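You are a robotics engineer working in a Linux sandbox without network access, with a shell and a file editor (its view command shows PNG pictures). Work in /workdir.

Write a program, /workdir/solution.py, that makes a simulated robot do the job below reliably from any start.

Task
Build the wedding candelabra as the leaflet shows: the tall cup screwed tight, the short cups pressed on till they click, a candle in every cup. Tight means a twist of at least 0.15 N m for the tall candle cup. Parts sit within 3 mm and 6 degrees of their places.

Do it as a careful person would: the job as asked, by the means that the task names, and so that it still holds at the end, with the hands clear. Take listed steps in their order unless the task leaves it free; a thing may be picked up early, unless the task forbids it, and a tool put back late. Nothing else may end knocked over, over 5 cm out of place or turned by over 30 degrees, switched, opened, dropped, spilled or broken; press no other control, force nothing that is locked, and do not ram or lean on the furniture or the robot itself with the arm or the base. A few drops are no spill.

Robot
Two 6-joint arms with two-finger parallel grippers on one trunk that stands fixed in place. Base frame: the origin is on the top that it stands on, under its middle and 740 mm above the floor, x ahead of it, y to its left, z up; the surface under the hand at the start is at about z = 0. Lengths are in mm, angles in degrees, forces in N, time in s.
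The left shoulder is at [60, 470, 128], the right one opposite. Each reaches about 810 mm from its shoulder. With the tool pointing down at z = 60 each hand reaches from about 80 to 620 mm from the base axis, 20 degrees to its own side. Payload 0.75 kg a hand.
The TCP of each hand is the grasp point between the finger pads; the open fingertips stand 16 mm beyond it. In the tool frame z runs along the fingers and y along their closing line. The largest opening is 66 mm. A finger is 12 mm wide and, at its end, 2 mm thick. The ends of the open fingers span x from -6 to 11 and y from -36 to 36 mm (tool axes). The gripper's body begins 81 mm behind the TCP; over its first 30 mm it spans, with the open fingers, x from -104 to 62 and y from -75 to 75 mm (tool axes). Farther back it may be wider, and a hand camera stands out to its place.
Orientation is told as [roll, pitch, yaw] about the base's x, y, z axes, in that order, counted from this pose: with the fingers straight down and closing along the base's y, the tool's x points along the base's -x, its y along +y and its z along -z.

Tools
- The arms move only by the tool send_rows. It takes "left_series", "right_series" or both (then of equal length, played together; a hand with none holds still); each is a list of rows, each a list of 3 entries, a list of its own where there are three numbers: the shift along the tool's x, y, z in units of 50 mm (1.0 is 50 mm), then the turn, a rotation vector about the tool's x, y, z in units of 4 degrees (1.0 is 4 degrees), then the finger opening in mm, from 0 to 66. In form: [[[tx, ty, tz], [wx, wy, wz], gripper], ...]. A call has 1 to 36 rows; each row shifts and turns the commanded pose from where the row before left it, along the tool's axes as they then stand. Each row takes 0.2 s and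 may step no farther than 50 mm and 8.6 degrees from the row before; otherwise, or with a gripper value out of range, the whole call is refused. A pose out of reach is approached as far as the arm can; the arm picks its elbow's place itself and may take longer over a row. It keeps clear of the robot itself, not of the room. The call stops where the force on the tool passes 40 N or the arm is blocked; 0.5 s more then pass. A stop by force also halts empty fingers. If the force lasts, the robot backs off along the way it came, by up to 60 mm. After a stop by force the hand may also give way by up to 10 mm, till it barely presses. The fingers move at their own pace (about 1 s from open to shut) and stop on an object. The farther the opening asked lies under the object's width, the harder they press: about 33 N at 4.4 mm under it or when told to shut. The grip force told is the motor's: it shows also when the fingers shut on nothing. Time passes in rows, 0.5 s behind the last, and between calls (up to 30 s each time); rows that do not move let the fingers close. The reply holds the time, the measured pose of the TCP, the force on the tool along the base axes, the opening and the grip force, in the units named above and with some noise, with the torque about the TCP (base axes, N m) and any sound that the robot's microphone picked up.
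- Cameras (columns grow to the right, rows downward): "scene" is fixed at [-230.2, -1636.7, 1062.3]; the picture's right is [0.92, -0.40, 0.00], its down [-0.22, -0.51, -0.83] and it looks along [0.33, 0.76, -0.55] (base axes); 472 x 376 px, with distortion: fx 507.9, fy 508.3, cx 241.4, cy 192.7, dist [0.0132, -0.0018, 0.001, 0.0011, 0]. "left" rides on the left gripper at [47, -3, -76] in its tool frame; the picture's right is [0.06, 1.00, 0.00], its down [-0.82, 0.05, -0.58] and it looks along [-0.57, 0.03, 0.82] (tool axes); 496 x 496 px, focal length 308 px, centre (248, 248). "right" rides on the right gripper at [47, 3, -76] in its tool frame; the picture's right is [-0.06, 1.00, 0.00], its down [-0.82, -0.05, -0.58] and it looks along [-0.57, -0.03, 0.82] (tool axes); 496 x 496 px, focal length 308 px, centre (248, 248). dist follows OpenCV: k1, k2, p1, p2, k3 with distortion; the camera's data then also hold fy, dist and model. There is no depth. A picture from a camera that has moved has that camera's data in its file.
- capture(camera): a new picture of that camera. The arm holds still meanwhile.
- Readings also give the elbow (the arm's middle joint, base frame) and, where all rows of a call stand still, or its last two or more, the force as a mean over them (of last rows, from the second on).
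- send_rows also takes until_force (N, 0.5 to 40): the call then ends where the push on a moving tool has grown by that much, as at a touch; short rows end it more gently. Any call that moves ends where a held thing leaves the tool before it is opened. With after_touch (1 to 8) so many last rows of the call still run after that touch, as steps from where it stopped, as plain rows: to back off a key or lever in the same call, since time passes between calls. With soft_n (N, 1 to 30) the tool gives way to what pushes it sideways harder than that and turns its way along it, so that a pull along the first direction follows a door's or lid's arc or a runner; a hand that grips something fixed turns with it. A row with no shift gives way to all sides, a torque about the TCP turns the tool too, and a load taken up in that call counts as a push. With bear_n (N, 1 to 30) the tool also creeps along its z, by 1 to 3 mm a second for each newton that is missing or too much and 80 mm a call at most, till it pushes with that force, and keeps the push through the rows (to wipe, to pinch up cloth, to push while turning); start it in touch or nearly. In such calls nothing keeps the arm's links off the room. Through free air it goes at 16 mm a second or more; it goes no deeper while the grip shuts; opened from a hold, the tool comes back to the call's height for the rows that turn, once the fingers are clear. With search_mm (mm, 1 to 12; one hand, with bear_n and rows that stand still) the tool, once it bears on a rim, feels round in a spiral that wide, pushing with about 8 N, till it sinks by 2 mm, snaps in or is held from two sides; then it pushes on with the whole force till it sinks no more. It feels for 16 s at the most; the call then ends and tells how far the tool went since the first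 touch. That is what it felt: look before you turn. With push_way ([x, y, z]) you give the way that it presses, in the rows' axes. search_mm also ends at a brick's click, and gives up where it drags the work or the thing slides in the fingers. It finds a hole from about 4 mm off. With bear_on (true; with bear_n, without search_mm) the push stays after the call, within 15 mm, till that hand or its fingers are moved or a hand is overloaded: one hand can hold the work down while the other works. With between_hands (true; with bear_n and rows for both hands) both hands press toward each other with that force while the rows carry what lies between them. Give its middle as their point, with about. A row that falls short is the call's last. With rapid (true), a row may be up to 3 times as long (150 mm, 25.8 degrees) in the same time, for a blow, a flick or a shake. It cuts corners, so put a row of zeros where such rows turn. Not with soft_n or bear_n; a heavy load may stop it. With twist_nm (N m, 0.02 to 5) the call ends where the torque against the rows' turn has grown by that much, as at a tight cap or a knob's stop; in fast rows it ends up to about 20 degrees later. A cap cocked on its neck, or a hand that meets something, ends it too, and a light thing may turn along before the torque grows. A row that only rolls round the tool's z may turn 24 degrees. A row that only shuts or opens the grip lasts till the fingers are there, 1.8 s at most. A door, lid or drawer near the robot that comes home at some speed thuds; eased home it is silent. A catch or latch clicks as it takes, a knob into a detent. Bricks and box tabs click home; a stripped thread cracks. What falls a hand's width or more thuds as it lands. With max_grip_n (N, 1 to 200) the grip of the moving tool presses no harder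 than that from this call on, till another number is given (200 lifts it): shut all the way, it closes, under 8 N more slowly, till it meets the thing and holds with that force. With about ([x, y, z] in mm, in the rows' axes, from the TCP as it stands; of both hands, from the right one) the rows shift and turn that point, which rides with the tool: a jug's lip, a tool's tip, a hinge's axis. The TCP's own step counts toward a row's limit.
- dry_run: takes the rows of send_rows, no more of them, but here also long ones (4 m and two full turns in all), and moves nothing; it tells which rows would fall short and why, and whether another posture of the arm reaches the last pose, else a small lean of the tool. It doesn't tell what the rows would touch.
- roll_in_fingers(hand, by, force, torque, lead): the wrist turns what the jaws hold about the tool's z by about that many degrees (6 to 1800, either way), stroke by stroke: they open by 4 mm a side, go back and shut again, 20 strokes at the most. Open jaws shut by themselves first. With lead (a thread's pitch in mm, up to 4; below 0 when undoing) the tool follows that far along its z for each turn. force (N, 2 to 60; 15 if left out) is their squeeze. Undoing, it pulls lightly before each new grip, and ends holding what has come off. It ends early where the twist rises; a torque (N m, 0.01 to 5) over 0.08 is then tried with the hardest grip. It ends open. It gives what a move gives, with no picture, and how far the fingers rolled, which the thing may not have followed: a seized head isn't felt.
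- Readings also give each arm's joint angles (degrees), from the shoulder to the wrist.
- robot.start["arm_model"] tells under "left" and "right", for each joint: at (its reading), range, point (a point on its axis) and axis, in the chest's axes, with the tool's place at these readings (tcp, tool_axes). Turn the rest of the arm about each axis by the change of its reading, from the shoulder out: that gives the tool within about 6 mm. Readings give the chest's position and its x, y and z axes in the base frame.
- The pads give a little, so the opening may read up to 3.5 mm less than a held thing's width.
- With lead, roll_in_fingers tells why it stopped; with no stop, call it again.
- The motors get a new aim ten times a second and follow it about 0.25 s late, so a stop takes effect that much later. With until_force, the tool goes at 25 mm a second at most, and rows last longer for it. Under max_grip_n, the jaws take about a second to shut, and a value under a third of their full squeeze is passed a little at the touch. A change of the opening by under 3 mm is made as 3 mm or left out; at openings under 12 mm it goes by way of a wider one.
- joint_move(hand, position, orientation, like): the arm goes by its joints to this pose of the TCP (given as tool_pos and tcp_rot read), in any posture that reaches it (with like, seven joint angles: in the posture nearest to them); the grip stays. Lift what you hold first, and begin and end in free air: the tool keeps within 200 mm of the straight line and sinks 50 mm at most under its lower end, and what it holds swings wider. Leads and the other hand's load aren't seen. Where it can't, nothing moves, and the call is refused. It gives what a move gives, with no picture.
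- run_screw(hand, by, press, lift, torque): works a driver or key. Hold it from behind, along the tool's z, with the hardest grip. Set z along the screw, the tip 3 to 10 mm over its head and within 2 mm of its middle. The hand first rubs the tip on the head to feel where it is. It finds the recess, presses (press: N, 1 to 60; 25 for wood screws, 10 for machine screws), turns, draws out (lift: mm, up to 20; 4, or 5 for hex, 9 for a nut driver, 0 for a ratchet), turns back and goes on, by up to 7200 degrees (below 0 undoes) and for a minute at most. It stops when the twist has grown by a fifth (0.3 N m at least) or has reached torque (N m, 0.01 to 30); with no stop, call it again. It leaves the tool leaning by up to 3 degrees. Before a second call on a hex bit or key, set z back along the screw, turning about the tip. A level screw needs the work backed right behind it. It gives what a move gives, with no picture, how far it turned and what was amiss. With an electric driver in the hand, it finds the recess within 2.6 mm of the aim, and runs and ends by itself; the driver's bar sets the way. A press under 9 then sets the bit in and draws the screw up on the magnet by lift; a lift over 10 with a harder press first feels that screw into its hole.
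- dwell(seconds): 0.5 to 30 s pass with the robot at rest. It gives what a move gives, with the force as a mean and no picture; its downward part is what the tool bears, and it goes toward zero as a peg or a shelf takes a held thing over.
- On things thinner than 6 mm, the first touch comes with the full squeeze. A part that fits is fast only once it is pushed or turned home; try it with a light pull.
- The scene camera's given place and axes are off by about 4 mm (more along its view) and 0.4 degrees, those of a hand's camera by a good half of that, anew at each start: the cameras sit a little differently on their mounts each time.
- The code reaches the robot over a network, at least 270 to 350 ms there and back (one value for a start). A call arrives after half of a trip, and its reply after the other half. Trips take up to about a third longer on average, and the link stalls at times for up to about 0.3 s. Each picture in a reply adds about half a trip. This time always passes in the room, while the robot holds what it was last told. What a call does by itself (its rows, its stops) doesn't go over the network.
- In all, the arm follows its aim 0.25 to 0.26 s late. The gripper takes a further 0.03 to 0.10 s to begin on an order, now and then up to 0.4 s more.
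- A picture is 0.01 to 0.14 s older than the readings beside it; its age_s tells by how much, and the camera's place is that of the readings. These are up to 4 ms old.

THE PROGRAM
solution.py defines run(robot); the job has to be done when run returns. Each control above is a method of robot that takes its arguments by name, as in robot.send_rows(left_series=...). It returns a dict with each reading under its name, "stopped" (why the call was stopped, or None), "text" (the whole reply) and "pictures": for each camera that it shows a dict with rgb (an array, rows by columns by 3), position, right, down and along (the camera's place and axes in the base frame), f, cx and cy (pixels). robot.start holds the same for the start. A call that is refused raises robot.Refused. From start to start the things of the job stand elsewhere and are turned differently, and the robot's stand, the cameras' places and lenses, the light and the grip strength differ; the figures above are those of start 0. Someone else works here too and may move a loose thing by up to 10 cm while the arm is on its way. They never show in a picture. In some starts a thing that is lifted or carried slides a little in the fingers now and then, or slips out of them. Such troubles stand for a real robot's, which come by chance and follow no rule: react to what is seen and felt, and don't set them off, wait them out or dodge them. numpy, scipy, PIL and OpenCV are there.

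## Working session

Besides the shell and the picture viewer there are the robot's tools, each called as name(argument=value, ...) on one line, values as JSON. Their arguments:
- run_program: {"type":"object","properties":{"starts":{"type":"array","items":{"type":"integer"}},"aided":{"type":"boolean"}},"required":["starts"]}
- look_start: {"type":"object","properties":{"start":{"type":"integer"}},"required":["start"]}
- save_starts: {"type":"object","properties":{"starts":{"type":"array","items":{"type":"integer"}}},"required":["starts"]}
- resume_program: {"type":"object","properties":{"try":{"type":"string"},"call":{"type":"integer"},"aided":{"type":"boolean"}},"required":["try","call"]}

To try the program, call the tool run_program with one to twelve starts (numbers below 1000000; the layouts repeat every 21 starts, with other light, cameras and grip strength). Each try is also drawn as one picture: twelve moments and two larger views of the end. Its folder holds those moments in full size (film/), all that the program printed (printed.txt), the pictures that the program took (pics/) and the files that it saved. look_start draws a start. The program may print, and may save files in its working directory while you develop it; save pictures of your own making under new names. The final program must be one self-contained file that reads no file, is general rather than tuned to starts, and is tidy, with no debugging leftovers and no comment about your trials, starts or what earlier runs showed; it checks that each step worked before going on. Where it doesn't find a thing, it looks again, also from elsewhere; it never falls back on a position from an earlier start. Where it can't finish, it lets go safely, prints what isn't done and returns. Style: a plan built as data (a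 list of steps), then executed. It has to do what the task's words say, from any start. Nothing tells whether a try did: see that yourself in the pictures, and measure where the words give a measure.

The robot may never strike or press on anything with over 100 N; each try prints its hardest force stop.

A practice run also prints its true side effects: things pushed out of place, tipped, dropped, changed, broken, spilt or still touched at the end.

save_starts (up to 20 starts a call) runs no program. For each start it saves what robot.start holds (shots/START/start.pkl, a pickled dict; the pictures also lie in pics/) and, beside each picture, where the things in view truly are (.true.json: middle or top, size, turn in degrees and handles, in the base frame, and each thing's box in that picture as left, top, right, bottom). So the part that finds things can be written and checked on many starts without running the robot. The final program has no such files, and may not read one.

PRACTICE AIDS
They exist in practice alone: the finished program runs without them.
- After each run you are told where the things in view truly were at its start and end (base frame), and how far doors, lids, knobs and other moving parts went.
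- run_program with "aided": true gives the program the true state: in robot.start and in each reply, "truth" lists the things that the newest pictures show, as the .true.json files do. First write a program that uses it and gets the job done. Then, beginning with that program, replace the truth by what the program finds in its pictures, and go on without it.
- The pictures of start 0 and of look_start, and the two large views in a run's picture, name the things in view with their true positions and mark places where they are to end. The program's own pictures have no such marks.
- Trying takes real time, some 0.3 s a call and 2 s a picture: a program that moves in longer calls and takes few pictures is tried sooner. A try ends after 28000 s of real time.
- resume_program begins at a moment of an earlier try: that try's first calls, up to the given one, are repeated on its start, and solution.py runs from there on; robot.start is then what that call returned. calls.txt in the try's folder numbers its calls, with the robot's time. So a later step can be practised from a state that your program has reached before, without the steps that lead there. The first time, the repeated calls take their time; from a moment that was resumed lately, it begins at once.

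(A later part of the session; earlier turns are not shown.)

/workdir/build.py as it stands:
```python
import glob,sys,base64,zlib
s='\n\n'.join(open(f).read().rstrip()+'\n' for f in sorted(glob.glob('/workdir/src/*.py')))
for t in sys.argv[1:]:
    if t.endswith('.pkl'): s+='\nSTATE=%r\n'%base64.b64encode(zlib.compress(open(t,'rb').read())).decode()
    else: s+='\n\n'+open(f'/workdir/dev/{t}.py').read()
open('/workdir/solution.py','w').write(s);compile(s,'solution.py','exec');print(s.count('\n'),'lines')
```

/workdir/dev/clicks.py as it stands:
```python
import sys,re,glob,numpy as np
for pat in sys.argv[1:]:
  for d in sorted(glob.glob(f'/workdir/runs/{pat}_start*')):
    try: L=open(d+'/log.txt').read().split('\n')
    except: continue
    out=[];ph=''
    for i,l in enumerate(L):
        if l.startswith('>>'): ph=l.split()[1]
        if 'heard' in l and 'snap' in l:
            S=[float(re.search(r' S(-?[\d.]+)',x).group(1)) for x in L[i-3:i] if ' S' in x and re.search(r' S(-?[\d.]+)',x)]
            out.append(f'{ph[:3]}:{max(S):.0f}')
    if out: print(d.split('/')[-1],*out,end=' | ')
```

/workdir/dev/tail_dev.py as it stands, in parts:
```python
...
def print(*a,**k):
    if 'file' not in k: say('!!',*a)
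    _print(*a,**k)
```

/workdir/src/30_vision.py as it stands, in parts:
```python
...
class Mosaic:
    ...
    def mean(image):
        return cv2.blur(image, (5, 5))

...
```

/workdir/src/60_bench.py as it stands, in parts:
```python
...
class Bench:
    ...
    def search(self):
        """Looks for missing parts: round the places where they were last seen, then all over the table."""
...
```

run_program(starts=[60,61,63,64,65,66,67,68,69,70,71,72], aided=true)

```text
start 60: the program ran to its end; ended at 1857 s after 1156 calls; force stops 0; side effects: none; picture: runs/037_start60/film.png
truly, at the start (base frame, mm): marble plinth middle [325.0, -140.0, 58.0], turned -98.0 degrees; rose ring middle [345.0, -340.0, 19.0], turned -88.0 degrees; candelabra column middle [444.0, -490.0, 28.0], turned -156.0 degrees; candelabra crosspiece middle [105.0, -251.0, 18.0], turned -102.0 degrees; drip dish middle [222.0, 92.0, 7.0], turned 7.0 degrees; drip dish middle [33.0, 155.0, 7.0], turned 44.0 degrees; drip dish middle [484.0, 158.0, 7.0], turned -80.0 degrees; drip dish middle [193.0, 189.0, 7.0], turned 95.0 degrees; dinner candle middle [361.0, 1.0, 63.0], turned -97.0 degrees; dinner candle middle [367.0, 50.0, 63.0], turned -97.0 degrees; dinner candle middle [373.0, 100.0, 63.0], turned -97.0 degrees; dinner candle middle [379.0, 150.0, 63.0], turned -97.0 degrees; dinner candle middle [385.0, 199.0, 63.0], turned -97.0 degrees; tall candle cup middle [433.0, -119.0, 30.0], turned -155.0 degrees; short candle cup middle [102.0, -77.0, 20.0], turned 41.0 degrees; short candle cup middle [261.0, -13.0, 20.0], turned 179.0 degrees
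truly, at the end (base frame, mm): marble plinth middle [326.0, -141.0, 58.0], turned -98.0 degrees; rose ring middle [327.0, -140.0, 43.0], turned -99.0 degrees; candelabra column middle [326.0, -141.0, 62.0], turned -94.0 degrees; candelabra crosspiece middle [326.0, -141.0, 108.0], turned -98.0 degrees; drip dish middle [410.0, -153.0, 118.0], turned -21.0 degrees; drip dish middle [338.0, -56.0, 118.0], turned -34.0 degrees; drip dish middle [242.0, -130.0, 118.0], turned -47.0 degrees; drip dish middle [315.0, -225.0, 118.0], turned 57.0 degrees; dinner candle middle [242.0, -129.0, 189.0], turned -94.0 degrees; dinner candle middle [314.0, -226.0, 189.0], turned -165.0 degrees; dinner candle middle [325.0, -141.0, 198.0], turned -155.0 degrees; dinner candle middle [338.0, -57.0, 189.0], turned -104.0 degrees; dinner candle middle [410.0, -152.0, 189.0], turned -175.0 degrees; tall candle cup middle [326.0, -141.0, 135.0], turned -167.0 degrees; short candle cup middle [410.0, -153.0, 136.0], turned 4.0 degrees; short candle cup middle [314.0, -225.0, 136.0], turned -146.0 degrees

start 61: the program ran to its end; ended at 2033 s after 1204 calls; force stops 0; side effects: none; picture: runs/037_start61/film.png
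truly, at the start (base frame, mm): marble plinth middle [359.0, -322.0, 58.0], turned -91.0 degrees; rose ring middle [455.0, -515.0, 19.0], turned -90.0 degrees; candelabra column middle [504.0, -659.0, 28.0], turned -44.0 degrees; candelabra crosspiece middle [258.0, -537.0, 18.0], turned -52.0 degrees; drip dish middle [79.0, -126.0, 7.0], turned 137.0 degrees; drip dish middle [186.0, -178.0, 7.0], turned 112.0 degrees; drip dish middle [375.0, -183.0, 7.0], turned -84.0 degrees; drip dish middle [361.0, 0.0, 7.0], turned -80.0 degrees; dinner candle middle [463.0, -182.0, 63.0], turned -86.0 degrees; dinner candle middle [460.0, -132.0, 63.0], turned -86.0 degrees; dinner candle middle [456.0, -82.0, 63.0], turned -86.0 degrees; dinner candle middle [452.0, -32.0, 63.0], turned -86.0 degrees; dinner candle middle [449.0, 18.0, 63.0], turned -86.0 degrees; tall candle cup middle [178.0, -731.0, 30.0], turned -124.0 degrees; short candle cup middle [224.0, -266.0, 20.0], turned 27.0 degrees; short candle cup middle [462.0, -274.0, 20.0], turned -53.0 degrees
truly, at the end (base frame, mm): marble plinth middle [359.0, -323.0, 58.0], turned -91.0 degrees; rose ring middle [361.0, -323.0, 43.0], turned -91.0 degrees; candelabra column middle [360.0, -322.0, 62.0], turned 5.0 degrees; candelabra crosspiece middle [360.0, -322.0, 108.0], turned 0.0 degrees; drip dish middle [360.0, -237.0, 118.0], turned 85.0 degrees; drip dish middle [274.0, -322.0, 118.0], turned 89.0 degrees; drip dish middle [444.0, -323.0, 118.0], turned -98.0 degrees; drip dish middle [359.0, -407.0, 118.0], turned -83.0 degrees; dinner candle middle [445.0, -323.0, 189.0], turned -130.0 degrees; dinner candle middle [360.0, -237.0, 189.0], turned -90.0 degrees; dinner candle middle [359.0, -323.0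, 198.0], turned -98.0 degrees; dinner candle middle [358.0, -407.0, 189.0], turned -128.0 degrees; dinner candle middle [274.0, -322.0, 189.0], turned -97.0 degrees; tall candle cup middle [359.0, -323.0, 135.0], turned -48.0 degrees; short candle cup middle [275.0, -322.0, 136.0], turned -33.0 degrees; short candle cup middle [445.0, -323.0, 136.0], turned -53.0 degrees
far short cup: the short cup is not where it was
right short cup: the right arm stopped short: stopped in row 5 (right hand): the held thing left the tool; the commanded pose is now the measured one

start 63: the program ran to its end; ended at 1716 s after 1066 calls; force stops 0; side effects: none; picture: runs/037_start63/film.png
truly, at the start (base frame, mm): marble plinth middle [360.0, -330.0, 58.0], turned -90.0 degrees; rose ring middle [455.0, -515.0, 19.0], turned -90.0 degrees; candelabra column middle [385.0, -714.0, 28.0], turned -175.0 degrees; candelabra crosspiece middle [266.0, -525.0, 18.0], turned -42.0 degrees; drip dish middle [326.0, -215.0, 7.0], turned -122.0 degrees; drip dish middle [236.0, -40.0, 7.0], turned 98.0 degrees; drip dish middle [335.0, -96.0, 7.0], turned -129.0 degrees; drip dish middle [187.0, -331.0, 7.0], turned 112.0 degrees; dinner candle middle [445.0, -205.0, 63.0], turned -90.0 degrees; dinner candle middle [445.0, -155.0, 63.0], turned -90.0 degrees; dinner candle middle [445.0, -105.0, 63.0], turned -90.0 degrees; dinner candle middle [445.0, -55.0, 63.0], turned -90.0 degrees; dinner candle middle [445.0, -5.0, 63.0], turned -90.0 degrees; short candle cup middle [136.0, -176.0, 20.0], turned -161.0 degrees; short candle cup middle [482.0, -268.0, 20.0], turned -6.0 degrees; short candle cup middle [474.0, -352.0, 20.0], turned 74.0 degrees
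truly, at the end (base frame, mm): marble plinth middle [359.0, -331.0, 58.0], turned -91.0 degrees; rose ring middle [361.0, -331.0, 43.0], turned -90.0 degrees; candelabra column middle [360.0, -331.0, 62.0], turned -117.0 degrees; candelabra crosspiece middle [360.0, -331.0, 108.0], turned -1.0 degrees; drip dish middle [445.0, -332.0, 118.0], turned -163.0 degrees; drip dish middle [275.0, -330.0, 118.0], turned 87.0 degrees; drip dish middle [358.0, -416.0, 118.0], turned -130.0 degrees; drip dish middle [361.0, -246.0, 118.0], turned 100.0 degrees; dinner candle middle [274.0, -331.0, 189.0], turned -173.0 degrees; dinner candle middle [359.0, -417.0, 189.0], turned -160.0 degrees; dinner candle middle [360.0, -330.0, 198.0], turned -140.0 degrees; dinner candle middle [444.0, -332.0, 189.0], turned -151.0 degrees; dinner candle middle [360.0, -246.0, 189.0], turned -101.0 degrees; tall candle cup middle [359.0, -331.0, 135.0], turned -108.0 degrees; short candle cup middle [361.0, -246.0, 136.0], turned 158.0 degrees; short candle cup middle [359.0, -416.0, 136.0], turned -75.0 degrees
crosspiece: the short cup is not where it was

start 64: the program ran to its end; ended at 2157 s after 1361 calls; force stops 0; side effects: none; picture: runs/037_start64/film.png
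truly, at the start (base frame, mm): marble plinth middle [368.0, -121.0, 58.0], turned -86.0 degrees; rose ring middle [455.0, -315.0, 19.0], turned -90.0 degrees; candelabra column middle [280.0, -503.0, 28.0], turned 173.0 degrees; candelabra crosspiece middle [264.0, -326.0, 18.0], turned -52.0 degrees; drip dish middle [227.0, 62.0, 7.0], turned -94.0 degrees; drip dish middle [108.0, 58.0, 7.0], turned -57.0 degrees; drip dish middle [579.0, 132.0, 7.0], turned -54.0 degrees; drip dish middle [270.0, 145.0, 7.0], turned 107.0 degrees; dinner candle middle [408.0, 5.0, 63.0], turned -97.0 degrees; dinner candle middle [414.0, 55.0, 63.0], turned -97.0 degrees; dinner candle middle [420.0, 104.0, 63.0], turned -97.0 degrees; dinner candle middle [426.0, 154.0, 63.0], turned -97.0 degrees; dinner candle middle [432.0, 204.0, 63.0], turned -97.0 degrees; tall candle cup middle [488.0, -128.0, 30.0], turned 10.0 degrees; short candle cup middle [327.0, 0.0, 20.0], turned -76.0 degrees; short candle cup middle [260.0, -94.0, 20.0], turned 63.0 degrees
truly, at the end (base frame, mm): marble plinth middle [367.0, -121.0, 58.0], turned -87.0 degrees; rose ring middle [367.0, -120.0, 43.0], turned -88.0 degrees; candelabra column middle [368.0, -121.0, 62.0], turned -167.0 degrees; candelabra crosspiece middle [367.0, -121.0, 108.0], turned 3.0 degrees; drip dish middle [452.0, -117.0, 118.0], turned -122.0 degrees; drip dish middle [364.0, -35.0, 118.0], turned -114.0 degrees; drip dish middle [281.0, -124.0, 118.0], turned -31.0 degrees; drip dish middle [371.0, -206.0, 118.0], turned 90.0 degrees; dinner candle middle [283.0, -124.0, 189.0], turned -44.0 degrees; dinner candle middle [364.0, -35.0, 189.0], turned -105.0 degrees; dinner candle middle [452.0, -117.0, 189.0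], turned -115.0 degrees; dinner candle middle [371.0, -206.0, 189.0], turned -149.0 degrees; dinner candle middle [367.0, -121.0, 198.0], turned -103.0 degrees; tall candle cup middle [367.0, -121.0, 135.0], turned -18.0 degrees; short candle cup middle [363.0, -36.0, 136.0], turned -92.0 degrees; short candle cup middle [452.0, -117.0, 136.0], turned 96.0 degrees
crosspiece: the crosspiece is not where it was

start 65: the program ran to its end; ended at 1854 s after 1183 calls; force stops 0; side effects: none; picture: runs/037_start65/film.png
truly, at the start (base frame, mm): marble plinth middle [361.0, -117.0, 58.0], turned -91.0 degrees; rose ring middle [447.0, -305.0, 19.0], turned -90.0 degrees; candelabra column middle [421.0, -439.0, 28.0], turned 94.0 degrees; candelabra crosspiece middle [234.0, -333.0, 18.0], turned -14.0 degrees; drip dish middle [143.0, -21.0, 7.0], turned -138.0 degrees; drip dish middle [162.0, 118.0, 7.0], turned -74.0 degrees; drip dish middle [230.0, -125.0, 7.0], turned -10.0 degrees; drip dish middle [358.0, 192.0, 7.0], turned -90.0 degrees; dinner candle middle [476.0, -3.0, 63.0], turned -90.0 degrees; dinner candle middle [476.0, 47.0, 63.0], turned -90.0 degrees; dinner candle middle [476.0, 97.0, 63.0], turned -90.0 degrees; dinner candle middle [475.0, 147.0, 63.0], turned -90.0 degrees; dinner candle middle [475.0, 197.0, 63.0], turned -90.0 degrees; tall candle cup middle [338.0, -531.0, 30.0], turned 150.0 degrees; short candle cup middle [215.0, -52.0, 20.0], turned -179.0 degrees; short candle cup middle [489.0, -147.0, 20.0], turned -26.0 degrees
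truly, at the end (base frame, mm): marble plinth middle [362.0, -119.0, 58.0], turned -93.0 degrees; rose ring middle [364.0, -118.0, 43.0], turned -93.0 degrees; candelabra crosspiece middle [363.0, -119.0, 108.0], turned -3.0 degrees; drip dish middle [359.0, -203.0, 118.0], turned 169.0 degrees; drip dish middle [366.0, -34.0, 118.0], turned -93.0 degrees; drip dish middle [448.0, -122.0, 118.0], turned 0.0 degrees; dinner candle middle [448.0, -123.0, 189.0], turned -93.0 degrees; dinner candle middle [362.0, -119.0, 198.0], turned -115.0 degrees; dinner candle middle [277.0, -114.0, 189.0], turned -134.0 degrees; dinner candle middle [359.0, -204.0, 189.0], turned -164.0 degrees; dinner candle middle [366.0, -34.0, 189.0], turned -133.0 degrees; tall candle cup middle [362.0, -119.0, 135.0], turned -175.0 degrees; short candle cup middle [278.0, -115.0, 136.0], turned -131.0 degrees; short candle cup middle [366.0, -34.0, 136.0], turned -14.0 degrees; short candle cup middle [448.0, -122.0, 136.0], turned -131.0 degrees; short candle cup middle [359.0, -203.0, 136.0], turned 81.0 degrees

start 66: the program ran to its end; ended at 1762 s after 1124 calls; force stops 0; side effects: none; picture: runs/037_start66/film.png
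truly, at the start (base frame, mm): marble plinth middle [339.0, -169.0, 58.0], turned -85.0 degrees; rose ring middle [455.0, -365.0, 19.0], turned -90.0 degrees; candelabra column middle [441.0, -568.0, 28.0], turned 160.0 degrees; candelabra crosspiece middle [256.0, -388.0, 18.0], turned -32.0 degrees; drip dish middle [112.0, -135.0, 7.0], turned 36.0 degrees; drip dish middle [217.0, 73.0, 7.0], turned -164.0 degrees; drip dish middle [281.0, -37.0, 7.0], turned -80.0 degrees; drip dish middle [548.0, 99.0, 7.0], turned -76.0 degrees; dinner candle middle [421.0, -38.0, 63.0], turned -74.0 degrees; dinner candle middle [407.0, 10.0, 63.0], turned -74.0 degrees; dinner candle middle [393.0, 58.0, 63.0], turned -74.0 degrees; dinner candle middle [379.0, 106.0, 63.0], turned -74.0 degrees; dinner candle middle [365.0, 154.0, 63.0], turned -74.0 degrees; tall candle cup middle [180.0, -574.0, 30.0], turned 151.0 degrees; short candle cup middle [91.0, -210.0, 20.0], turned -56.0 degrees; short candle cup middle [486.0, -206.0, 20.0], turned -70.0 degrees
truly, at the end (base frame, mm): marble plinth middle [340.0, -169.0, 58.0], turned -86.0 degrees; rose ring middle [342.0, -169.0, 43.0], turned -87.0 degrees; candelabra column middle [340.0, -168.0, 62.0], turned -150.0 degrees; candelabra crosspiece middle [340.0, -169.0, 108.0], turned 3.0 degrees; drip dish middle [426.0, -163.0, 118.0], turned 0.0 degrees; drip dish middle [335.0, -85.0, 118.0], turned 169.0 degrees; drip dish middle [346.0, -253.0, 118.0], turned -40.0 degrees; drip dish middle [256.0, -173.0, 118.0], turned -153.0 degrees; dinner candle middle [426.0, -164.0, 189.0], turned -141.0 degrees; dinner candle middle [335.0, -84.0, 189.0], turned -111.0 degrees; dinner candle middle [341.0, -170.0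, 198.0], turned -61.0 degrees; dinner candle middle [345.0, -253.0, 189.0], turned -90.0 degrees; dinner candle middle [255.0, -173.0, 189.0], turned -69.0 degrees; tall candle cup middle [340.0, -169.0, 135.0], turned -141.0 degrees; short candle cup middle [335.0, -84.0, 136.0], turned -92.0 degrees; short candle cup middle [345.0, -254.0, 136.0], turned -117.0 degrees

start 67: the program ran to its end; ended at 1896 s after 1168 calls; force stops 0; side effects: none; picture: runs/037_start67/film.png
truly, at the start (base frame, mm): marble plinth middle [360.0, -130.0, 58.0], turned -90.0 degrees; rose ring middle [455.0, -315.0, 19.0], turned -90.0 degrees; candelabra column middle [397.0, -509.0, 28.0], turned -35.0 degrees; candelabra crosspiece middle [276.0, -319.0, 18.0], turned -33.0 degrees; drip dish middle [324.0, -1.0, 7.0], turned 52.0 degrees; drip dish middle [209.0, -90.0, 7.0], turned -21.0 degrees; drip dish middle [558.0, 169.0, 7.0], turned 0.0 degrees; drip dish middle [144.0, 127.0, 7.0], turned 85.0 degrees; dinner candle middle [431.0, -3.0, 63.0], turned -88.0 degrees; dinner candle middle [430.0, 47.0, 63.0], turned -88.0 degrees; dinner candle middle [428.0, 97.0, 63.0], turned -88.0 degrees; dinner candle middle [427.0, 147.0, 63.0], turned -88.0 degrees; dinner candle middle [425.0, 197.0, 63.0], turned -88.0 degrees; tall candle cup middle [193.0, -541.0, 30.0], turned 100.0 degrees; short candle cup middle [136.0, -29.0, 20.0], turned 95.0 degrees; short candle cup middle [474.0, -158.0, 20.0], turned -59.0 degrees
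truly, at the end (base frame, mm): marble plinth middle [361.0, -129.0, 58.0], turned -91.0 degrees; rose ring middle [363.0, -129.0, 43.0], turned -92.0 degrees; candelabra column middle [362.0, -129.0, 62.0], turned 44.0 degrees; candelabra crosspiece middle [362.0, -129.0, 108.0], turned -1.0 degrees; drip dish middle [276.0, -128.0, 118.0], turned 52.0 degrees; drip dish middle [363.0, -44.0, 118.0], turned 9.0 degrees; drip dish middle [360.0, -214.0, 118.0], turned -82.0 degrees; drip dish middle [447.0, -130.0, 118.0], turned 48.0 degrees; dinner candle middle [277.0, -128.0, 189.0], turned -98.0 degrees; dinner candle middle [362.0, -130.0, 198.0], turned -120.0 degrees; dinner candle middle [360.0, -214.0, 189.0], turned -87.0 degrees; dinner candle middle [362.0, -44.0, 189.0], turned -99.0 degrees; dinner candle middle [447.0, -131.0, 189.0], turned -159.0 degrees; tall candle cup middle [361.0, -129.0, 135.0], turned 155.0 degrees; short candle cup middle [363.0, -44.0, 136.0], turned 74.0 degrees; short candle cup middle [447.0, -130.0, 136.0], turned -49.0 degrees

start 68: the program ran to its end; ended at 2069 s after 1275 calls; force stops 0; side effects: none; picture: runs/037_start68/film.png
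truly, at the start (base frame, mm): marble plinth middle [343.0, -123.0, 58.0], turned -86.0 degrees; rose ring middle [455.0, -315.0, 19.0], turned -90.0 degrees; candelabra column middle [285.0, -523.0, 28.0], turned -119.0 degrees; candelabra crosspiece middle [264.0, -318.0, 18.0], turned -40.0 degrees; drip dish middle [140.0, 128.0, 7.0], turned 138.0 degrees; drip dish middle [209.0, 1.0, 7.0], turned -85.0 degrees; drip dish middle [574.0, 180.0, 7.0], turned -55.0 degrees; drip dish middle [465.0, -91.0, 7.0], turned -30.0 degrees; dinner candle middle [442.0, 18.0, 63.0], turned -81.0 degrees; dinner candle middle [434.0, 67.0, 63.0], turned -81.0 degrees; dinner candle middle [426.0, 117.0, 63.0], turned -81.0 degrees; dinner candle middle [417.0, 166.0, 63.0], turned -81.0 degrees; dinner candle middle [409.0, 215.0, 63.0], turned -81.0 degrees; tall candle cup middle [352.0, -488.0, 30.0], turned -82.0 degrees; short candle cup middle [446.0, -163.0, 20.0], turned -169.0 degrees; short candle cup middle [238.0, -72.0, 20.0], turned 103.0 degrees
truly, at the end (base frame, mm): marble plinth middle [341.0, -126.0, 58.0], turned -88.0 degrees; rose ring middle [342.0, -127.0, 43.0], turned -88.0 degrees; candelabra column middle [341.0, -126.0, 62.0], turned -85.0 degrees; candelabra crosspiece middle [341.0, -126.0, 108.0], turned 2.0 degrees; drip dish middle [345.0, -211.0, 118.0], turned 111.0 degrees; drip dish middle [338.0, -41.0, 118.0], turned -93.0 degrees; drip dish middle [256.0, -129.0, 118.0], turned -72.0 degrees; drip dish middle [426.0, -122.0, 118.0], turned -35.0 degrees; dinner candle middle [426.0, -122.0, 189.0], turned -98.0 degrees; dinner candle middle [338.0, -40.0, 189.0], turned -99.0 degrees; dinner candle middle [256.0, -129.0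, 189.0], turned -89.0 degrees; dinner candle middle [345.0, -211.0, 189.0], turned -159.0 degrees; dinner candle middle [340.0, -126.0, 198.0], turned -158.0 degrees; tall candle cup middle [341.0, -126.0, 135.0], turned -53.0 degrees; short candle cup middle [345.0, -211.0, 136.0], turned -146.0 degrees; short candle cup middle [338.0, -41.0, 136.0], turned 157.0 degrees

start 69: the program ran to its end; ended at 1768 s after 1077 calls; force stops 0; side effects: none; picture: runs/037_start69/film.png
truly, at the start (base frame, mm): marble plinth middle [360.0, -230.0, 58.0], turned -90.0 degrees; rose ring middle [455.0, -415.0, 19.0], turned -90.0 degrees; candelabra column middle [123.0, -624.0, 28.0], turned 73.0 degrees; candelabra crosspiece middle [282.0, -418.0, 18.0], turned -47.0 degrees; drip dish middle [220.0, -216.0, 7.0], turned -96.0 degrees; drip dish middle [200.0, 119.0, 7.0], turned 92.0 degrees; drip dish middle [231.0, -94.0, 7.0], turned 17.0 degrees; drip dish middle [332.0, 50.0, 7.0], turned -136.0 degrees; dinner candle middle [476.0, -110.0, 63.0], turned -75.0 degrees; dinner candle middle [463.0, -62.0, 63.0], turned -75.0 degrees; dinner candle middle [451.0, -13.0, 63.0], turned -75.0 degrees; dinner candle middle [438.0, 35.0, 63.0], turned -75.0 degrees; dinner candle middle [425.0, 83.0, 63.0], turned -75.0 degrees; tall candle cup middle [384.0, -628.0, 30.0], turned -67.0 degrees; short candle cup middle [511.0, -535.0, 20.0], turned -153.0 degrees; short candle cup middle [203.0, 4.0, 20.0], turned -79.0 degrees
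truly, at the end (base frame, mm): marble plinth middle [361.0, -229.0, 58.0], turned -91.0 degrees; rose ring middle [361.0, -228.0, 43.0], turned -92.0 degrees; candelabra column middle [361.0, -229.0, 62.0], turned 142.0 degrees; candelabra crosspiece middle [361.0, -229.0, 108.0], turned -1.0 degrees; drip dish middle [446.0, -230.0, 118.0], turned -118.0 degrees; drip dish middle [277.0, -227.0, 118.0], turned 61.0 degrees; drip dish middle [360.0, -314.0, 118.0], turned -2.0 degrees; drip dish middle [363.0, -143.0, 118.0], turned -147.0 degrees; dinner candle middle [446.0, -231.0, 189.0], turned -117.0 degrees; dinner candle middle [363.0, -144.0, 189.0], turned -88.0 degrees; dinner candle middle [360.0, -229.0, 198.0], turned -87.0 degrees; dinner candle middle [359.0, -314.0, 189.0], turned -97.0 degrees; dinner candle middle [276.0, -227.0, 189.0], turned -87.0 degrees; tall candle cup middle [361.0, -229.0, 135.0], turned -37.0 degrees; short candle cup middle [359.0, -314.0, 136.0], turned -115.0 degrees; short candle cup middle [276.0, -227.0, 136.0], turned -100.0 degrees

start 70: the program ran to its end; ended at 1704 s after 1039 calls; force stops 0; side effects: none; picture: runs/037_start70/film.png
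truly, at the start (base frame, mm): marble plinth middle [354.0, -316.0, 58.0], turned -93.0 degrees; rose ring middle [455.0, -515.0, 19.0], turned -90.0 degrees; candelabra column middle [175.0, -707.0, 28.0], turned -132.0 degrees; candelabra crosspiece middle [278.0, -538.0, 18.0], turned -64.0 degrees; drip dish middle [255.0, -171.0, 7.0], turned -10.0 degrees; drip dish middle [258.0, -24.0, 7.0], turned 98.0 degrees; drip dish middle [102.0, -201.0, 7.0], turned -68.0 degrees; drip dish middle [41.0, -109.0, 7.0], turned 171.0 degrees; dinner candle middle [468.0, -182.0, 63.0], turned -80.0 degrees; dinner candle middle [459.0, -132.0, 63.0], turned -80.0 degrees; dinner candle middle [450.0, -83.0, 63.0], turned -80.0 degrees; dinner candle middle [441.0, -34.0, 63.0], turned -80.0 degrees; dinner candle middle [433.0, 15.0, 63.0], turned -80.0 degrees; tall candle cup middle [521.0, -651.0, 30.0], turned -31.0 degrees; short candle cup middle [154.0, -349.0, 20.0], turned -20.0 degrees; short candle cup middle [227.0, -272.0, 20.0], turned 74.0 degrees
truly, at the end (base frame, mm): marble plinth middle [353.0, -316.0, 58.0], turned -93.0 degrees; rose ring middle [355.0, -316.0, 43.0], turned -92.0 degrees; candelabra column middle [354.0, -317.0, 62.0], turned -46.0 degrees; candelabra crosspiece middle [353.0, -316.0, 108.0], turned -2.0 degrees; drip dish middle [350.0, -401.0, 118.0], turned -13.0 degrees; drip dish middle [357.0, -232.0, 118.0], turned 77.0 degrees; drip dish middle [439.0, -319.0, 118.0], turned -110.0 degrees; drip dish middle [269.0, -312.0, 118.0], turned 139.0 degrees; dinner candle middle [439.0, -319.0, 189.0], turned -124.0 degrees; dinner candle middle [357.0, -230.0, 189.0], turned -104.0 degrees; dinner candle middle [353.0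, -316.0, 198.0], turned -103.0 degrees; dinner candle middle [349.0, -400.0, 189.0], turned -122.0 degrees; dinner candle middle [268.0, -312.0, 189.0], turned -93.0 degrees; tall candle cup middle [353.0, -316.0, 135.0], turned -65.0 degrees; short candle cup middle [350.0, -401.0, 136.0], turned -66.0 degrees; short candle cup middle [357.0, -231.0, 136.0], turned 63.0 degrees

start 71: the program ran to its end; ended at 1685 s after 1059 calls; force stops 0; side effects: none; picture: runs/037_start71/film.png
truly, at the start (base frame, mm): marble plinth middle [330.0, -211.0, 58.0], turned -90.0 degrees; rose ring middle [455.0, -415.0, 19.0], turned -90.0 degrees; candelabra column middle [502.0, -529.0, 28.0], turned 106.0 degrees; candelabra crosspiece middle [264.0, -437.0, 18.0], turned -32.0 degrees; drip dish middle [127.0, -114.0, 7.0], turned -131.0 degrees; drip dish middle [195.0, 105.0, 7.0], turned 0.0 degrees; drip dish middle [376.0, -93.0, 7.0], turned 154.0 degrees; drip dish middle [350.0, 94.0, 7.0], turned -97.0 degrees; dinner candle middle [457.0, -114.0, 63.0], turned -90.0 degrees; dinner candle middle [457.0, -64.0, 63.0], turned -90.0 degrees; dinner candle middle [457.0, -14.0, 63.0], turned -90.0 degrees; dinner candle middle [457.0, 36.0, 63.0], turned -90.0 degrees; dinner candle middle [457.0, 86.0, 63.0], turned -90.0 degrees; tall candle cup middle [480.0, -590.0, 30.0], turned 81.0 degrees; short candle cup middle [314.0, -8.0, 20.0], turned -107.0 degrees; short candle cup middle [165.0, -193.0, 20.0], turned 177.0 degrees
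truly, at the end (base frame, mm): marble plinth middle [330.0, -212.0, 58.0], turned -90.0 degrees; rose ring middle [332.0, -212.0, 43.0], turned -91.0 degrees; candelabra column middle [330.0, -212.0, 62.0], turned 93.0 degrees; candelabra crosspiece middle [329.0, -211.0, 108.0], turned 0.0 degrees; drip dish middle [414.0, -212.0, 118.0], turned 179.0 degrees; drip dish middle [329.0, -296.0, 118.0], turned -52.0 degrees; drip dish middle [330.0, -126.0, 118.0], turned 83.0 degrees; drip dish middle [245.0, -210.0, 118.0], turned -108.0 degrees; dinner candle middle [330.0, -212.0, 198.0], turned -74.0 degrees; dinner candle middle [414.0, -212.0, 189.0], turned -131.0 degrees; dinner candle middle [330.0, -126.0, 189.0], turned -91.0 degrees; dinner candle middle [329.0, -297.0, 189.0], turned -83.0 degrees; dinner candle middle [245.0, -211.0, 189.0], turned -64.0 degrees; tall candle cup middle [330.0, -212.0, 135.0], turned 128.0 degrees; short candle cup middle [330.0, -126.0, 136.0], turned -112.0 degrees; short candle cup middle [244.0, -210.0, 136.0], turned -161.0 degrees
crosspiece: the short cup is not where it was

start 72: the program ran to its end; ended at 1728 s after 1046 calls; force stops 0; side effects: none; picture: runs/037_start72/film.png
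truly, at the start (base frame, mm): marble plinth middle [355.0, -319.0, 58.0], turned -87.0 degrees; rose ring middle [455.0, -515.0, 19.0], turned -90.0 degrees; candelabra column middle [253.0, -725.0, 28.0], turned 42.0 degrees; candelabra crosspiece middle [252.0, -533.0, 18.0], turned -58.0 degrees; drip dish middle [63.0, -176.0, 7.0], turned 172.0 degrees; drip dish middle [146.0, 6.0, 7.0], turned 144.0 degrees; drip dish middle [169.0, -325.0, 7.0], turned 42.0 degrees; drip dish middle [543.0, -8.0, 7.0], turned 165.0 degrees; dinner candle middle [439.0, -166.0, 63.0], turned -83.0 degrees; dinner candle middle [433.0, -117.0, 63.0], turned -83.0 degrees; dinner candle middle [427.0, -67.0, 63.0], turned -83.0 degrees; dinner candle middle [421.0, -17.0, 63.0], turned -83.0 degrees; dinner candle middle [414.0, 32.0, 63.0], turned -83.0 degrees; tall candle cup middle [500.0, -634.0, 30.0], turned -113.0 degrees; short candle cup middle [465.0, -269.0, 20.0], turned -158.0 degrees; short candle cup middle [234.0, -203.0, 20.0], turned 129.0 degrees
truly, at the end (base frame, mm): marble plinth middle [356.0, -319.0, 58.0], turned -88.0 degrees; rose ring middle [357.0, -320.0, 43.0], turned -88.0 degrees; candelabra column middle [357.0, -319.0, 62.0], turned 153.0 degrees; candelabra crosspiece middle [357.0, -318.0, 108.0], turned 2.0 degrees; drip dish middle [354.0, -233.0, 118.0], turned 122.0 degrees; drip dish middle [442.0, -316.0, 118.0], turned 106.0 degrees; drip dish middle [360.0, -403.0, 118.0], turned 42.0 degrees; drip dish middle [272.0, -321.0, 118.0], turned 158.0 degrees; dinner candle middle [442.0, -316.0, 189.0], turned -131.0 degrees; dinner candle middle [354.0, -233.0, 189.0], turned -92.0 degrees; dinner candle middle [356.0,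 -319.0, 198.0], turned -101.0 degrees; dinner candle middle [359.0, -404.0, 189.0], turned -121.0 degrees; dinner candle middle [271.0, -322.0, 189.0], turned -102.0 degrees; tall candle cup middle [356.0, -319.0, 135.0], turned -93.0 degrees; short candle cup middle [442.0, -315.0, 136.0], turned -164.0 degrees; short candle cup middle [360.0, -403.0, 136.0], turned 83.0 degrees
crosspiece: the short cup is not where it was
```

```bash
cd /workdir; cat dev/inserts.py | head -30; python3 dev/inserts.py 037 | cut -c1-220 | tail -30; python3 dev/clicks.py 037; echo; cat > dev/ring.py <<'EOF'
import glob,re,ast,numpy as np
out=[]
for d in sorted(glob.glob('/workdir/runs/03[457]_start*')):
    L=open(d+'/log.txt').read();L=L[L.find('STEP 1 '):];last=None
    for l in L.split('\n'):
        if ' look ' in l and 'rose ring' in l and 'ble plinth' in l:
            g=lambda n:np.array(ast.literal_eval(re.search(n+r"', (\[.*?\])",l)[1]))
            last=(g('rose ring')-g('ble plinth'))[:2]
    if last is not None: out.append(last)
out=np.array(out);print(len(out),out.mean(0),out.std(0),np.sort(np.hypot(*out.T))[-6:])
EOF
python3 dev/ring.py
```

```text
import sys,re,glob; sys.path.insert(0,'/workdir/dev')
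from load import *
from load import _print
rows=[]
for pat in sys.argv[1:]:
  for d in glob.glob(f'/workdir/runs/{pat}_start*'):
    raw={r[0]:r for r in pickle.load(open(d+'/raw.pkl','rb'))[0]};cur=None
    for l in open(d+'/log.txt'):
        if l.startswith('>> insert'): cur=[l[10:].split(' [')[0],[]]
        elif cur and re.match(r'#\d+ [lr] n',l): cur[1].append(int(l.split()[0][1:]))
        elif cur and l.startswith(('>> let_go','!!')):
            if cur[1]:
                _,s,c,cmd,goal,r,*_=raw[cur[1][-1]];q=np.degrees(inverse(s,goal));rows.append((cur[0],s,q[2],len(cur[1]),l.startswith('!!'),d.split('/')[-1],cur[1][0]))
            cur=None
for name in sorted({r[0] for r in rows}):
  for lo,hi in((30,50),(50,60),(60,70),(70,85),(85,170)):
    k=[r for r in rows if r[0]==name and lo<=r[2]<hi]
    if k: n=np.array([r[3] for r in k]);_print(f'{name:11s}',lo,hi,'n',len(k),'left',sum(r[1]=='left' for r in k),'calls med',np.median(n),'p90 %.0f'%np.percentile(n,90),'max',n.max(),'fails',sum(r[4] for r in k))
for r in rows:
    if r[4] or r[3]>60: _print(r[0],r[1],'%.0f'%r[2],*r[3:])
candle      60 70 n 7 left 7 calls med 15.0 p90 22 max 30 fails 0
candle      70 85 n 8 left 2 calls med 21.5 p90 26 max 26 fails 0
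candle      85 170 n 45 left 0 calls med 18.0 p90 21 max 22 fails 0
column      85 170 n 12 left 0 calls med 38.0 p90 42 max 45 fails 0
crosspiece  85 170 n 12 left 0 calls med 26.5 p90 33 max 39 fails 0
drip dish   50 60 n 4 left 4 calls med 34.0 p90 53 max 58 fails 0
drip dish   60 70 n 1 left 1 calls med 40.0 p90 40 max 40 fails 0
drip dish   70 85 n 8 left 0 calls med 25.5 p90 29 max 31 fails 0
drip dish   85 170 n 35 left 0 calls med 19.0 p90 22 max 29 fails 0
rose ring   85 170 n 12 left 0 calls med 46.0 p90 48 max 60 fails 0
short cup   60 70 n 5 left 0 calls med 29.0 p90 36 max 38 fails 0
short cup   70 85 n 7 left 0 calls med 27.0 p90 36 max 37 fails 0
short cup   85 170 n 36 left 0 calls med 24.5 p90 29 max 36 fails 0
tall cup    70 85 n 4 left 0 calls med 14.5 p90 19 max 20 fails 0
tall cup    85 170 n 8 left 0 calls med 14.0 p90 16 max 17 fails 0
037_start60 pus:20 pus:19 pus:20 pus:16 | 037_start61 pus:17 pus:19 pus:15 pus:19 | 037_start63 pus:21 pus:17 pus:20 pus:17 | 037_start64 pus:13 pus:18 pus:21 pus:16 | 037_start65 pus:20 pus:17 pus:20 pus:17 | 037_start66 pus:18 pus:17 pus:18 pus:18 | 037_start67 pus:18 pus:17 pus:19 pus:15 | 037_start68 pus:16 pus:19 pus:16 pus:20 | 037_start69 pus:19 pus:22 pus:21 pus:21 | 037_start70 pus:17 pus:18 pus:17 pus:17 | 037_start71 pus:17 pus:22 pus:18 pus:18 | 037_start72 pus:22 pus:22 pus:23 pus:20 | 
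36 [0.88888889 0.72222222] [0.99380799 0.76779305] [2.         2.23606798 2.23606798 2.23606798 2.23606798 2.23606798]
```

```bash
cd /workdir && sed -n 200,290p src/30_vision.py; cat src/50_calibration.py; python3 build.py; awk 'length>120{print FILENAME":"FNR": "length}' src/*.py; python3 -m pyflakes solution.py 2>&1 | head; python3 - <<'EOF'
import ast,re
s=open('/workdir/solution.py').read();t=ast.parse(s)
names=set()
for n in ast.walk(t):
    if isinstance(n,(ast.FunctionDef,ast.ClassDef)): names.add(n.name)
    if isinstance(n,ast.Name) and isinstance(n.ctx,ast.Store): names.add(n.id)
    if isinstance(n,ast.Attribute) and isinstance(n.ctx,ast.Store): names.add(n.attr)
    if isinstance(n,ast.arg): names.add(n.arg)
print([n for n in names if len(re.findall(r'\b'+n+r'\b',s))<2])
for f in ast.walk(t):
    if isinstance(f,ast.FunctionDef):
        st={n.id for n in ast.walk(f) if isinstance(n,ast.Name) and isinstance(n.ctx,ast.Store)}|{a.arg for a in f.args.args}
        ld={n.id for n in ast.walk(f) if isinstance(n,ast.Name) and isinstance(n.ctx,ast.Load)}
        u=st-ld-{'_','self'}
        if u: print(f.name,u)
EOF
```

```text
def identify(shape, guess, lying, views, others):
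    """The part of this shape, or of one of its colour, that best fits the views near a pose; and how well it does.

    A part that lies has more ways to fit by chance, and so counts for less.
    """
    views, found = nearest_views(views, shape, guess), []
    for kind in BRASS if shape in BRASS else [shape]:
        yaws, slides = ((0, 180), (-20, 0, 20)) if kind is CANDLE else (range(0, 360, 30), (0,))
        fallen = (guess @ turn("z", yaw) @ shift(slide) @ kind.on_side(prop)
                  for yaw, slide, prop in product(yaws, slides, (0, 20, -20)))
        pose, quality = best_of(fit_loose(Thing(kind, start), views) for start in (fallen if lying else [guess]))
        if lying:
            pose, quality = fit_loose(Thing(kind, pose), views, others)
        found.append((Thing(kind, pose), quality - 0.1 * lying))
    return best_of(found)


class Mosaic:
    """The colours that several views show over a stretch of the table, at any height."""
    CELL = 3.0

    def __init__(self, views, low, high):
        self.views, self.layers = views, {}
        self.grid = np.stack(np.meshgrid(*(np.arange(a, b, self.CELL) for a, b in zip(low, high)), indexing="ij"), -1)

    def layer(self, colour, z):
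        if (colour, z) not in self.layers:
            points = np.dstack([self.grid, np.full(self.grid.shape[:2], z)])
            total, count = np.zeros((2,) + points.shape[:2], np.float32)
            for view in self.views:
                pixels = view.project(points)
                weight = view.shows(pixels) * ramp(-norm(points - view.camera[:3, 3]), -750, -350)
                total += weight * likeness(colour, view.sample(pixels))
                count += weight
            self.layers[colour, z] = total / (count + 0.05)
        return self.layers[colour, z]

    def spot(self, shape, most, base=0.0, least=0.3):
        """The likeliest poses of a part that stands at the height base, going by its colours."""
        yaws = np.arange(0, shape.period or 1, 4.0)
        scores = np.zeros((len(yaws),) + self.grid.shape[:2], np.float32)
        for score, yaw in zip(scores, yaws):
            for colour, points, weight in shape.marks:
                layer = self.layer(colour, base + points[0, 2])
                for x, y, _ in apply(turn("z", yaw), points) / self.CELL:
                    move = np.float32([[1, 0, -y], [0, 1, -x]])
                    score += weight / len(points) * cv2.warpAffine(layer, move, layer.shape[::-1])
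        score = cv2.GaussianBlur(scores.max(0), (0, 0), 1.0)
        peaks = np.argwhere((score == ndimage.maximum_filter(score, 9)) & (score > least))
        peaks = sorted(peaks, key=lambda peak: -score[tuple(peak)])[:most]
        return [(shift(*self.grid[i, j], base) @ turn("z", yaws[scores[:, i, j].argmax()]), float(score[i, j]))
                for i, j in peaks]

    def guesses(self, shape, lying):
        """Poses at which a loose part may stand, or lie."""
        bases = (RACK_FLOOR, 0) if shape is CANDLE and not lying else (0,)
        least = 0.15 if shape is CANDLE else 0.55
        spotted = [self.spot(shape.toppled, 8, 0, least) if lying else self.spot(shape, 20, base, least) for base in bases]
        return [pose for some in spotted for pose, _ in some]


def stereo_points(first, second):
    """Points on textured surfaces, from two views taken side by side."""
    def grey(view):
        return cv2.cvtColor(view.image, cv2.COLOR_RGB2GRAY).astype(np.float32)[::2, ::2]

    def mean(image):
        return cv2.blur(image, (5, 5))

    a, b = grey(first), grey(second)
    lens = np.array([[first.focal / 2, 0, first.centre[0] / 2], [0, first.focal / 2, first.centre[1] / 2], [0, 0, 1]])
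    step = inv(second.camera) @ first.camera
    spread_a = mean(a * a) - mean(a) ** 2
    nearness = np.linspace(1 / 1500, 1 / 100, 110)
    match = np.zeros((len(nearness),) + a.shape, np.float32)
    for layer, near in zip(match, nearness):
        plane = lens @ (step[:3, :3] + np.outer(step[:3, 3], [0, 0, near])) @ inv(lens)
        warped, clear = (cv2.warpPerspective(image, plane, a.shape, flags=cv2.INTER_LINEAR | cv2.WARP_INVERSE_MAP)
                         for image in (b, second.clear[::2, ::2].astype(np.float32)))
        layer[:] = ((mean(a * warped) - mean(a) * mean(warped)) * (mean(clear) > 0.99)
                    / np.sqrt((spread_a + 2) * (mean(warped * warped) - mean(warped) ** 2 + 2)))
    best, index = match.max(0), match.argmax(0)
    rival = np.where(abs(np.arange(len(nearness))[:, None, None] - index) > 3, match, -1).max(0)
    good = (best > 0.88) & (best - rival > 0.12) & (mean(first.clear[::2, ::2].astype(np.float32)) > 0.99)
    labels = np.where(good, index + 9, 0).astype(np.int16)
    cv2.filterSpeckles(labels, 0, 25, 2)
    rows, columns = np.nonzero(labels)
    rays = np.c_[columns, rows, np.ones(len(rows))] @ inv(lens).T
    points = rays / nearness[index[rows, columns], None]
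    return apply(first.camera, points[points[:, 2] > 130])
# ---------------------------------------------------------------- calibration

@dataclass
class Sighting:
    """Edge points of a landmark (of the fingers, where there is none) and where a view shows them."""
    view: View
    landmark: Thing
    points: np.ndarray
    pixels: np.ndarray
    normals: np.ndarray


def sighting_from(edges, landmark, expected=0.0):
    offset, merit = edges.nearest(expected, 1.0)
    good = merit > 0.25
    return Sighting(edges.view, landmark, edges.points[good],
                    (edges.pixels + edges.normals * offset[:, None])[good], edges.normals[good])


def sight_landmark(view, landmark, guess, spread):
    if norm(view.camera[:3, 3] - guess[:3, 3]) > 620:
        return None
    pose, quality = fit(landmark.shape, guess, [view], spread)
    edges = edges_of(view, landmark.shape, pose, 3)
    return sighting_from(edges, landmark) if edges and quality > (0.75 if landmark.shape is SLAB else 0.55) else None


def sight_fingers(view):
    points, ways = [], []
    for sign in (-1, 1):
        corners = finger_outline(view.gap, sign)
        for a, b in zip(corners, corners[1:]):
            points.append(a + np.outer(np.linspace(0.15, 0.85, 6), b - a))
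            ways.append(np.tile(sign * (a - b) / norm(b - a), (6, 1)))
    points, ways = np.vstack(points), np.vstack(ways)
    edges = Edges(view, view.tool, points, ways, 30, pale=True)
    slope = np.transpose([edges.moved(twist(step)) for step in np.eye(6)[:3]])
    trials = np.array(list(product(np.arange(-6, 6.1, 0.5), repeat=3))) * [1, 1, 1.4]
    index = np.int32((trials @ slope.T + edges.span) * 2 + 0.5).clip(0, edges.strength.shape[1] - 1)
    merit = ndimage.gaussian_filter1d(edges.strength, 2.5)[np.arange(len(slope)), index].sum(1)
    return sighting_from(edges, None, slope @ trials[merit.argmax()])


def adjust(sightings, noises):
    """Fits the arms' errors and the landmarks' places to the sightings; returns the typical miss in pixels."""
    views = list(dict.fromkeys(s.view for s in sightings))
    arms = list(dict.fromkeys(view.arm for view in views))
    landmarks = list(dict.fromkeys(s.landmark for s in sightings if s.landmark))
    counts = [len(s.points) for s in sightings]
    points, pixels, normals = (np.vstack([getattr(s, name) for s in sightings]) for name in ("points", "pixels", "normals"))
    which_view = np.array([views.index(s.view) for s in sightings])
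    which_landmark = np.array([landmarks.index(s.landmark) if s.landmark else -1 for s in sightings])
    focal = np.repeat([s.view.focal for s in sightings], counts)[:, None]
    pixels = pixels - np.repeat([s.view.centre for s in sightings], counts, 0)
    joints, size = np.array([view.joints for view in views]), len(Arm.ERROR_SPREAD)

    def residuals(x):
        tools, cameras = np.zeros((2, len(views), 4, 4))
        for i, arm in enumerate(arms):
            arm.errors = x[i * size:(i + 1) * size]
            own = [view.arm is arm for view in views]
            tools[own] = arm.true_pose(joints[own])
            cameras[own] = tools[own] @ arm.mount
        for landmark, (u, v, yaw) in zip(landmarks, x[len(arms) * size:].reshape(-1, 3)):
            landmark.pose = shift(u, v) @ turn("z", yaw)
        frames = np.where((which_landmark < 0)[:, None, None], tools[which_view],
                          np.array([landmark.pose for landmark in landmarks])[which_landmark])
        into = np.repeat(inv(cameras)[which_view] @ frames, counts, 0)
        seen = np.einsum("nij,nj->ni", into[:, :3, :3], points) + into[:, :3, 3]
        return ((seen[:, :2] / seen[:, 2:] * focal - pixels) * normals).sum(1)

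    places = np.ravel([(*landmark.xy, yaw_of(landmark.pose)) for landmark in landmarks])
    x = np.r_[np.hstack([arm.errors for arm in arms]), places]
    spread = np.hstack([Arm.ERROR_SPREAD] * len(arms) + [(99, 99, 99 if t.shape.period else 1e-3) for t in landmarks])
    for noise in noises:
        x = least_squares(residuals, x, spread, noise, 2, np.r_[np.zeros(len(arms) * size), places])
    return float(np.median(abs(residuals(x))))


def calibrate(views, plinth):
    """Finds both arms' errors from all that the views show of the plinth and the dishes."""
    own = [[view for view in views if view.arm is arm] for arm in dict.fromkeys(view.arm for view in views)]
    fingers = [sight_fingers(view) for some in own for view in some[::4]]
    sightings = []
    for view in views:
        for guess, _ in Mosaic([view], plinth.xy - 170, plinth.xy + 170).spot(SLAB, 1, least=0.45):
            sightings.append(sight_landmark(view, plinth, squared(guess, plinth.pose), (2, 2, 10, 3, 3, 2)))
    sightings = [s for s in sightings if s]
    if len(sightings) < 4:
        raise Trouble("the plinth is not seen clearly enough")
    adjust(sightings + fingers, (10, 3, 1, 0.4))
    landmarks = [plinth]
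    for some in own:
        for pose, _ in Mosaic(some, TABLE_LOW, TABLE_HIGH).spot(DISH, 8, least=0.4):
            new = all(norm(pose[:2, 3] - mark.xy) > (85 if mark is plinth else 40) for mark in landmarks)
            if new and sum(fit(DISH, pose, [view], (4, 4, 0, 0, 0, 0))[1] > 0.6 for view in some) >= 2:
                landmarks.append(Thing(DISH, pose))
    for spread in (4, 1.5):
        sightings = [sight_landmark(view, mark, mark.pose, (spread, spread, spread / 3, 0.2, 0.2, 0.5 * (mark is plinth)))
                     for view in views for mark in landmarks]
        miss = adjust([s for s in sightings if s] + fingers, (1, 0.4))
    if miss > 0.6:
        raise Trouble("the pictures do not agree with one another")
1898 lines
src/20_shapes.py:156: 121
src/20_shapes.py:163: 122
src/20_shapes.py:167: 122
src/30_vision.py:38: 122
src/30_vision.py:258: 123
src/40_arm.py:16: 122
src/40_arm.py:95: 121
src/40_arm.py:168: 123
src/50_calibration.py:50: 124
src/50_calibration.py:99: 122
src/70_grips.py:81: 122
src/70_grips.py:105: 122
src/80_skills.py:93: 129
python3.13: No module named pyflakes
['run']
```

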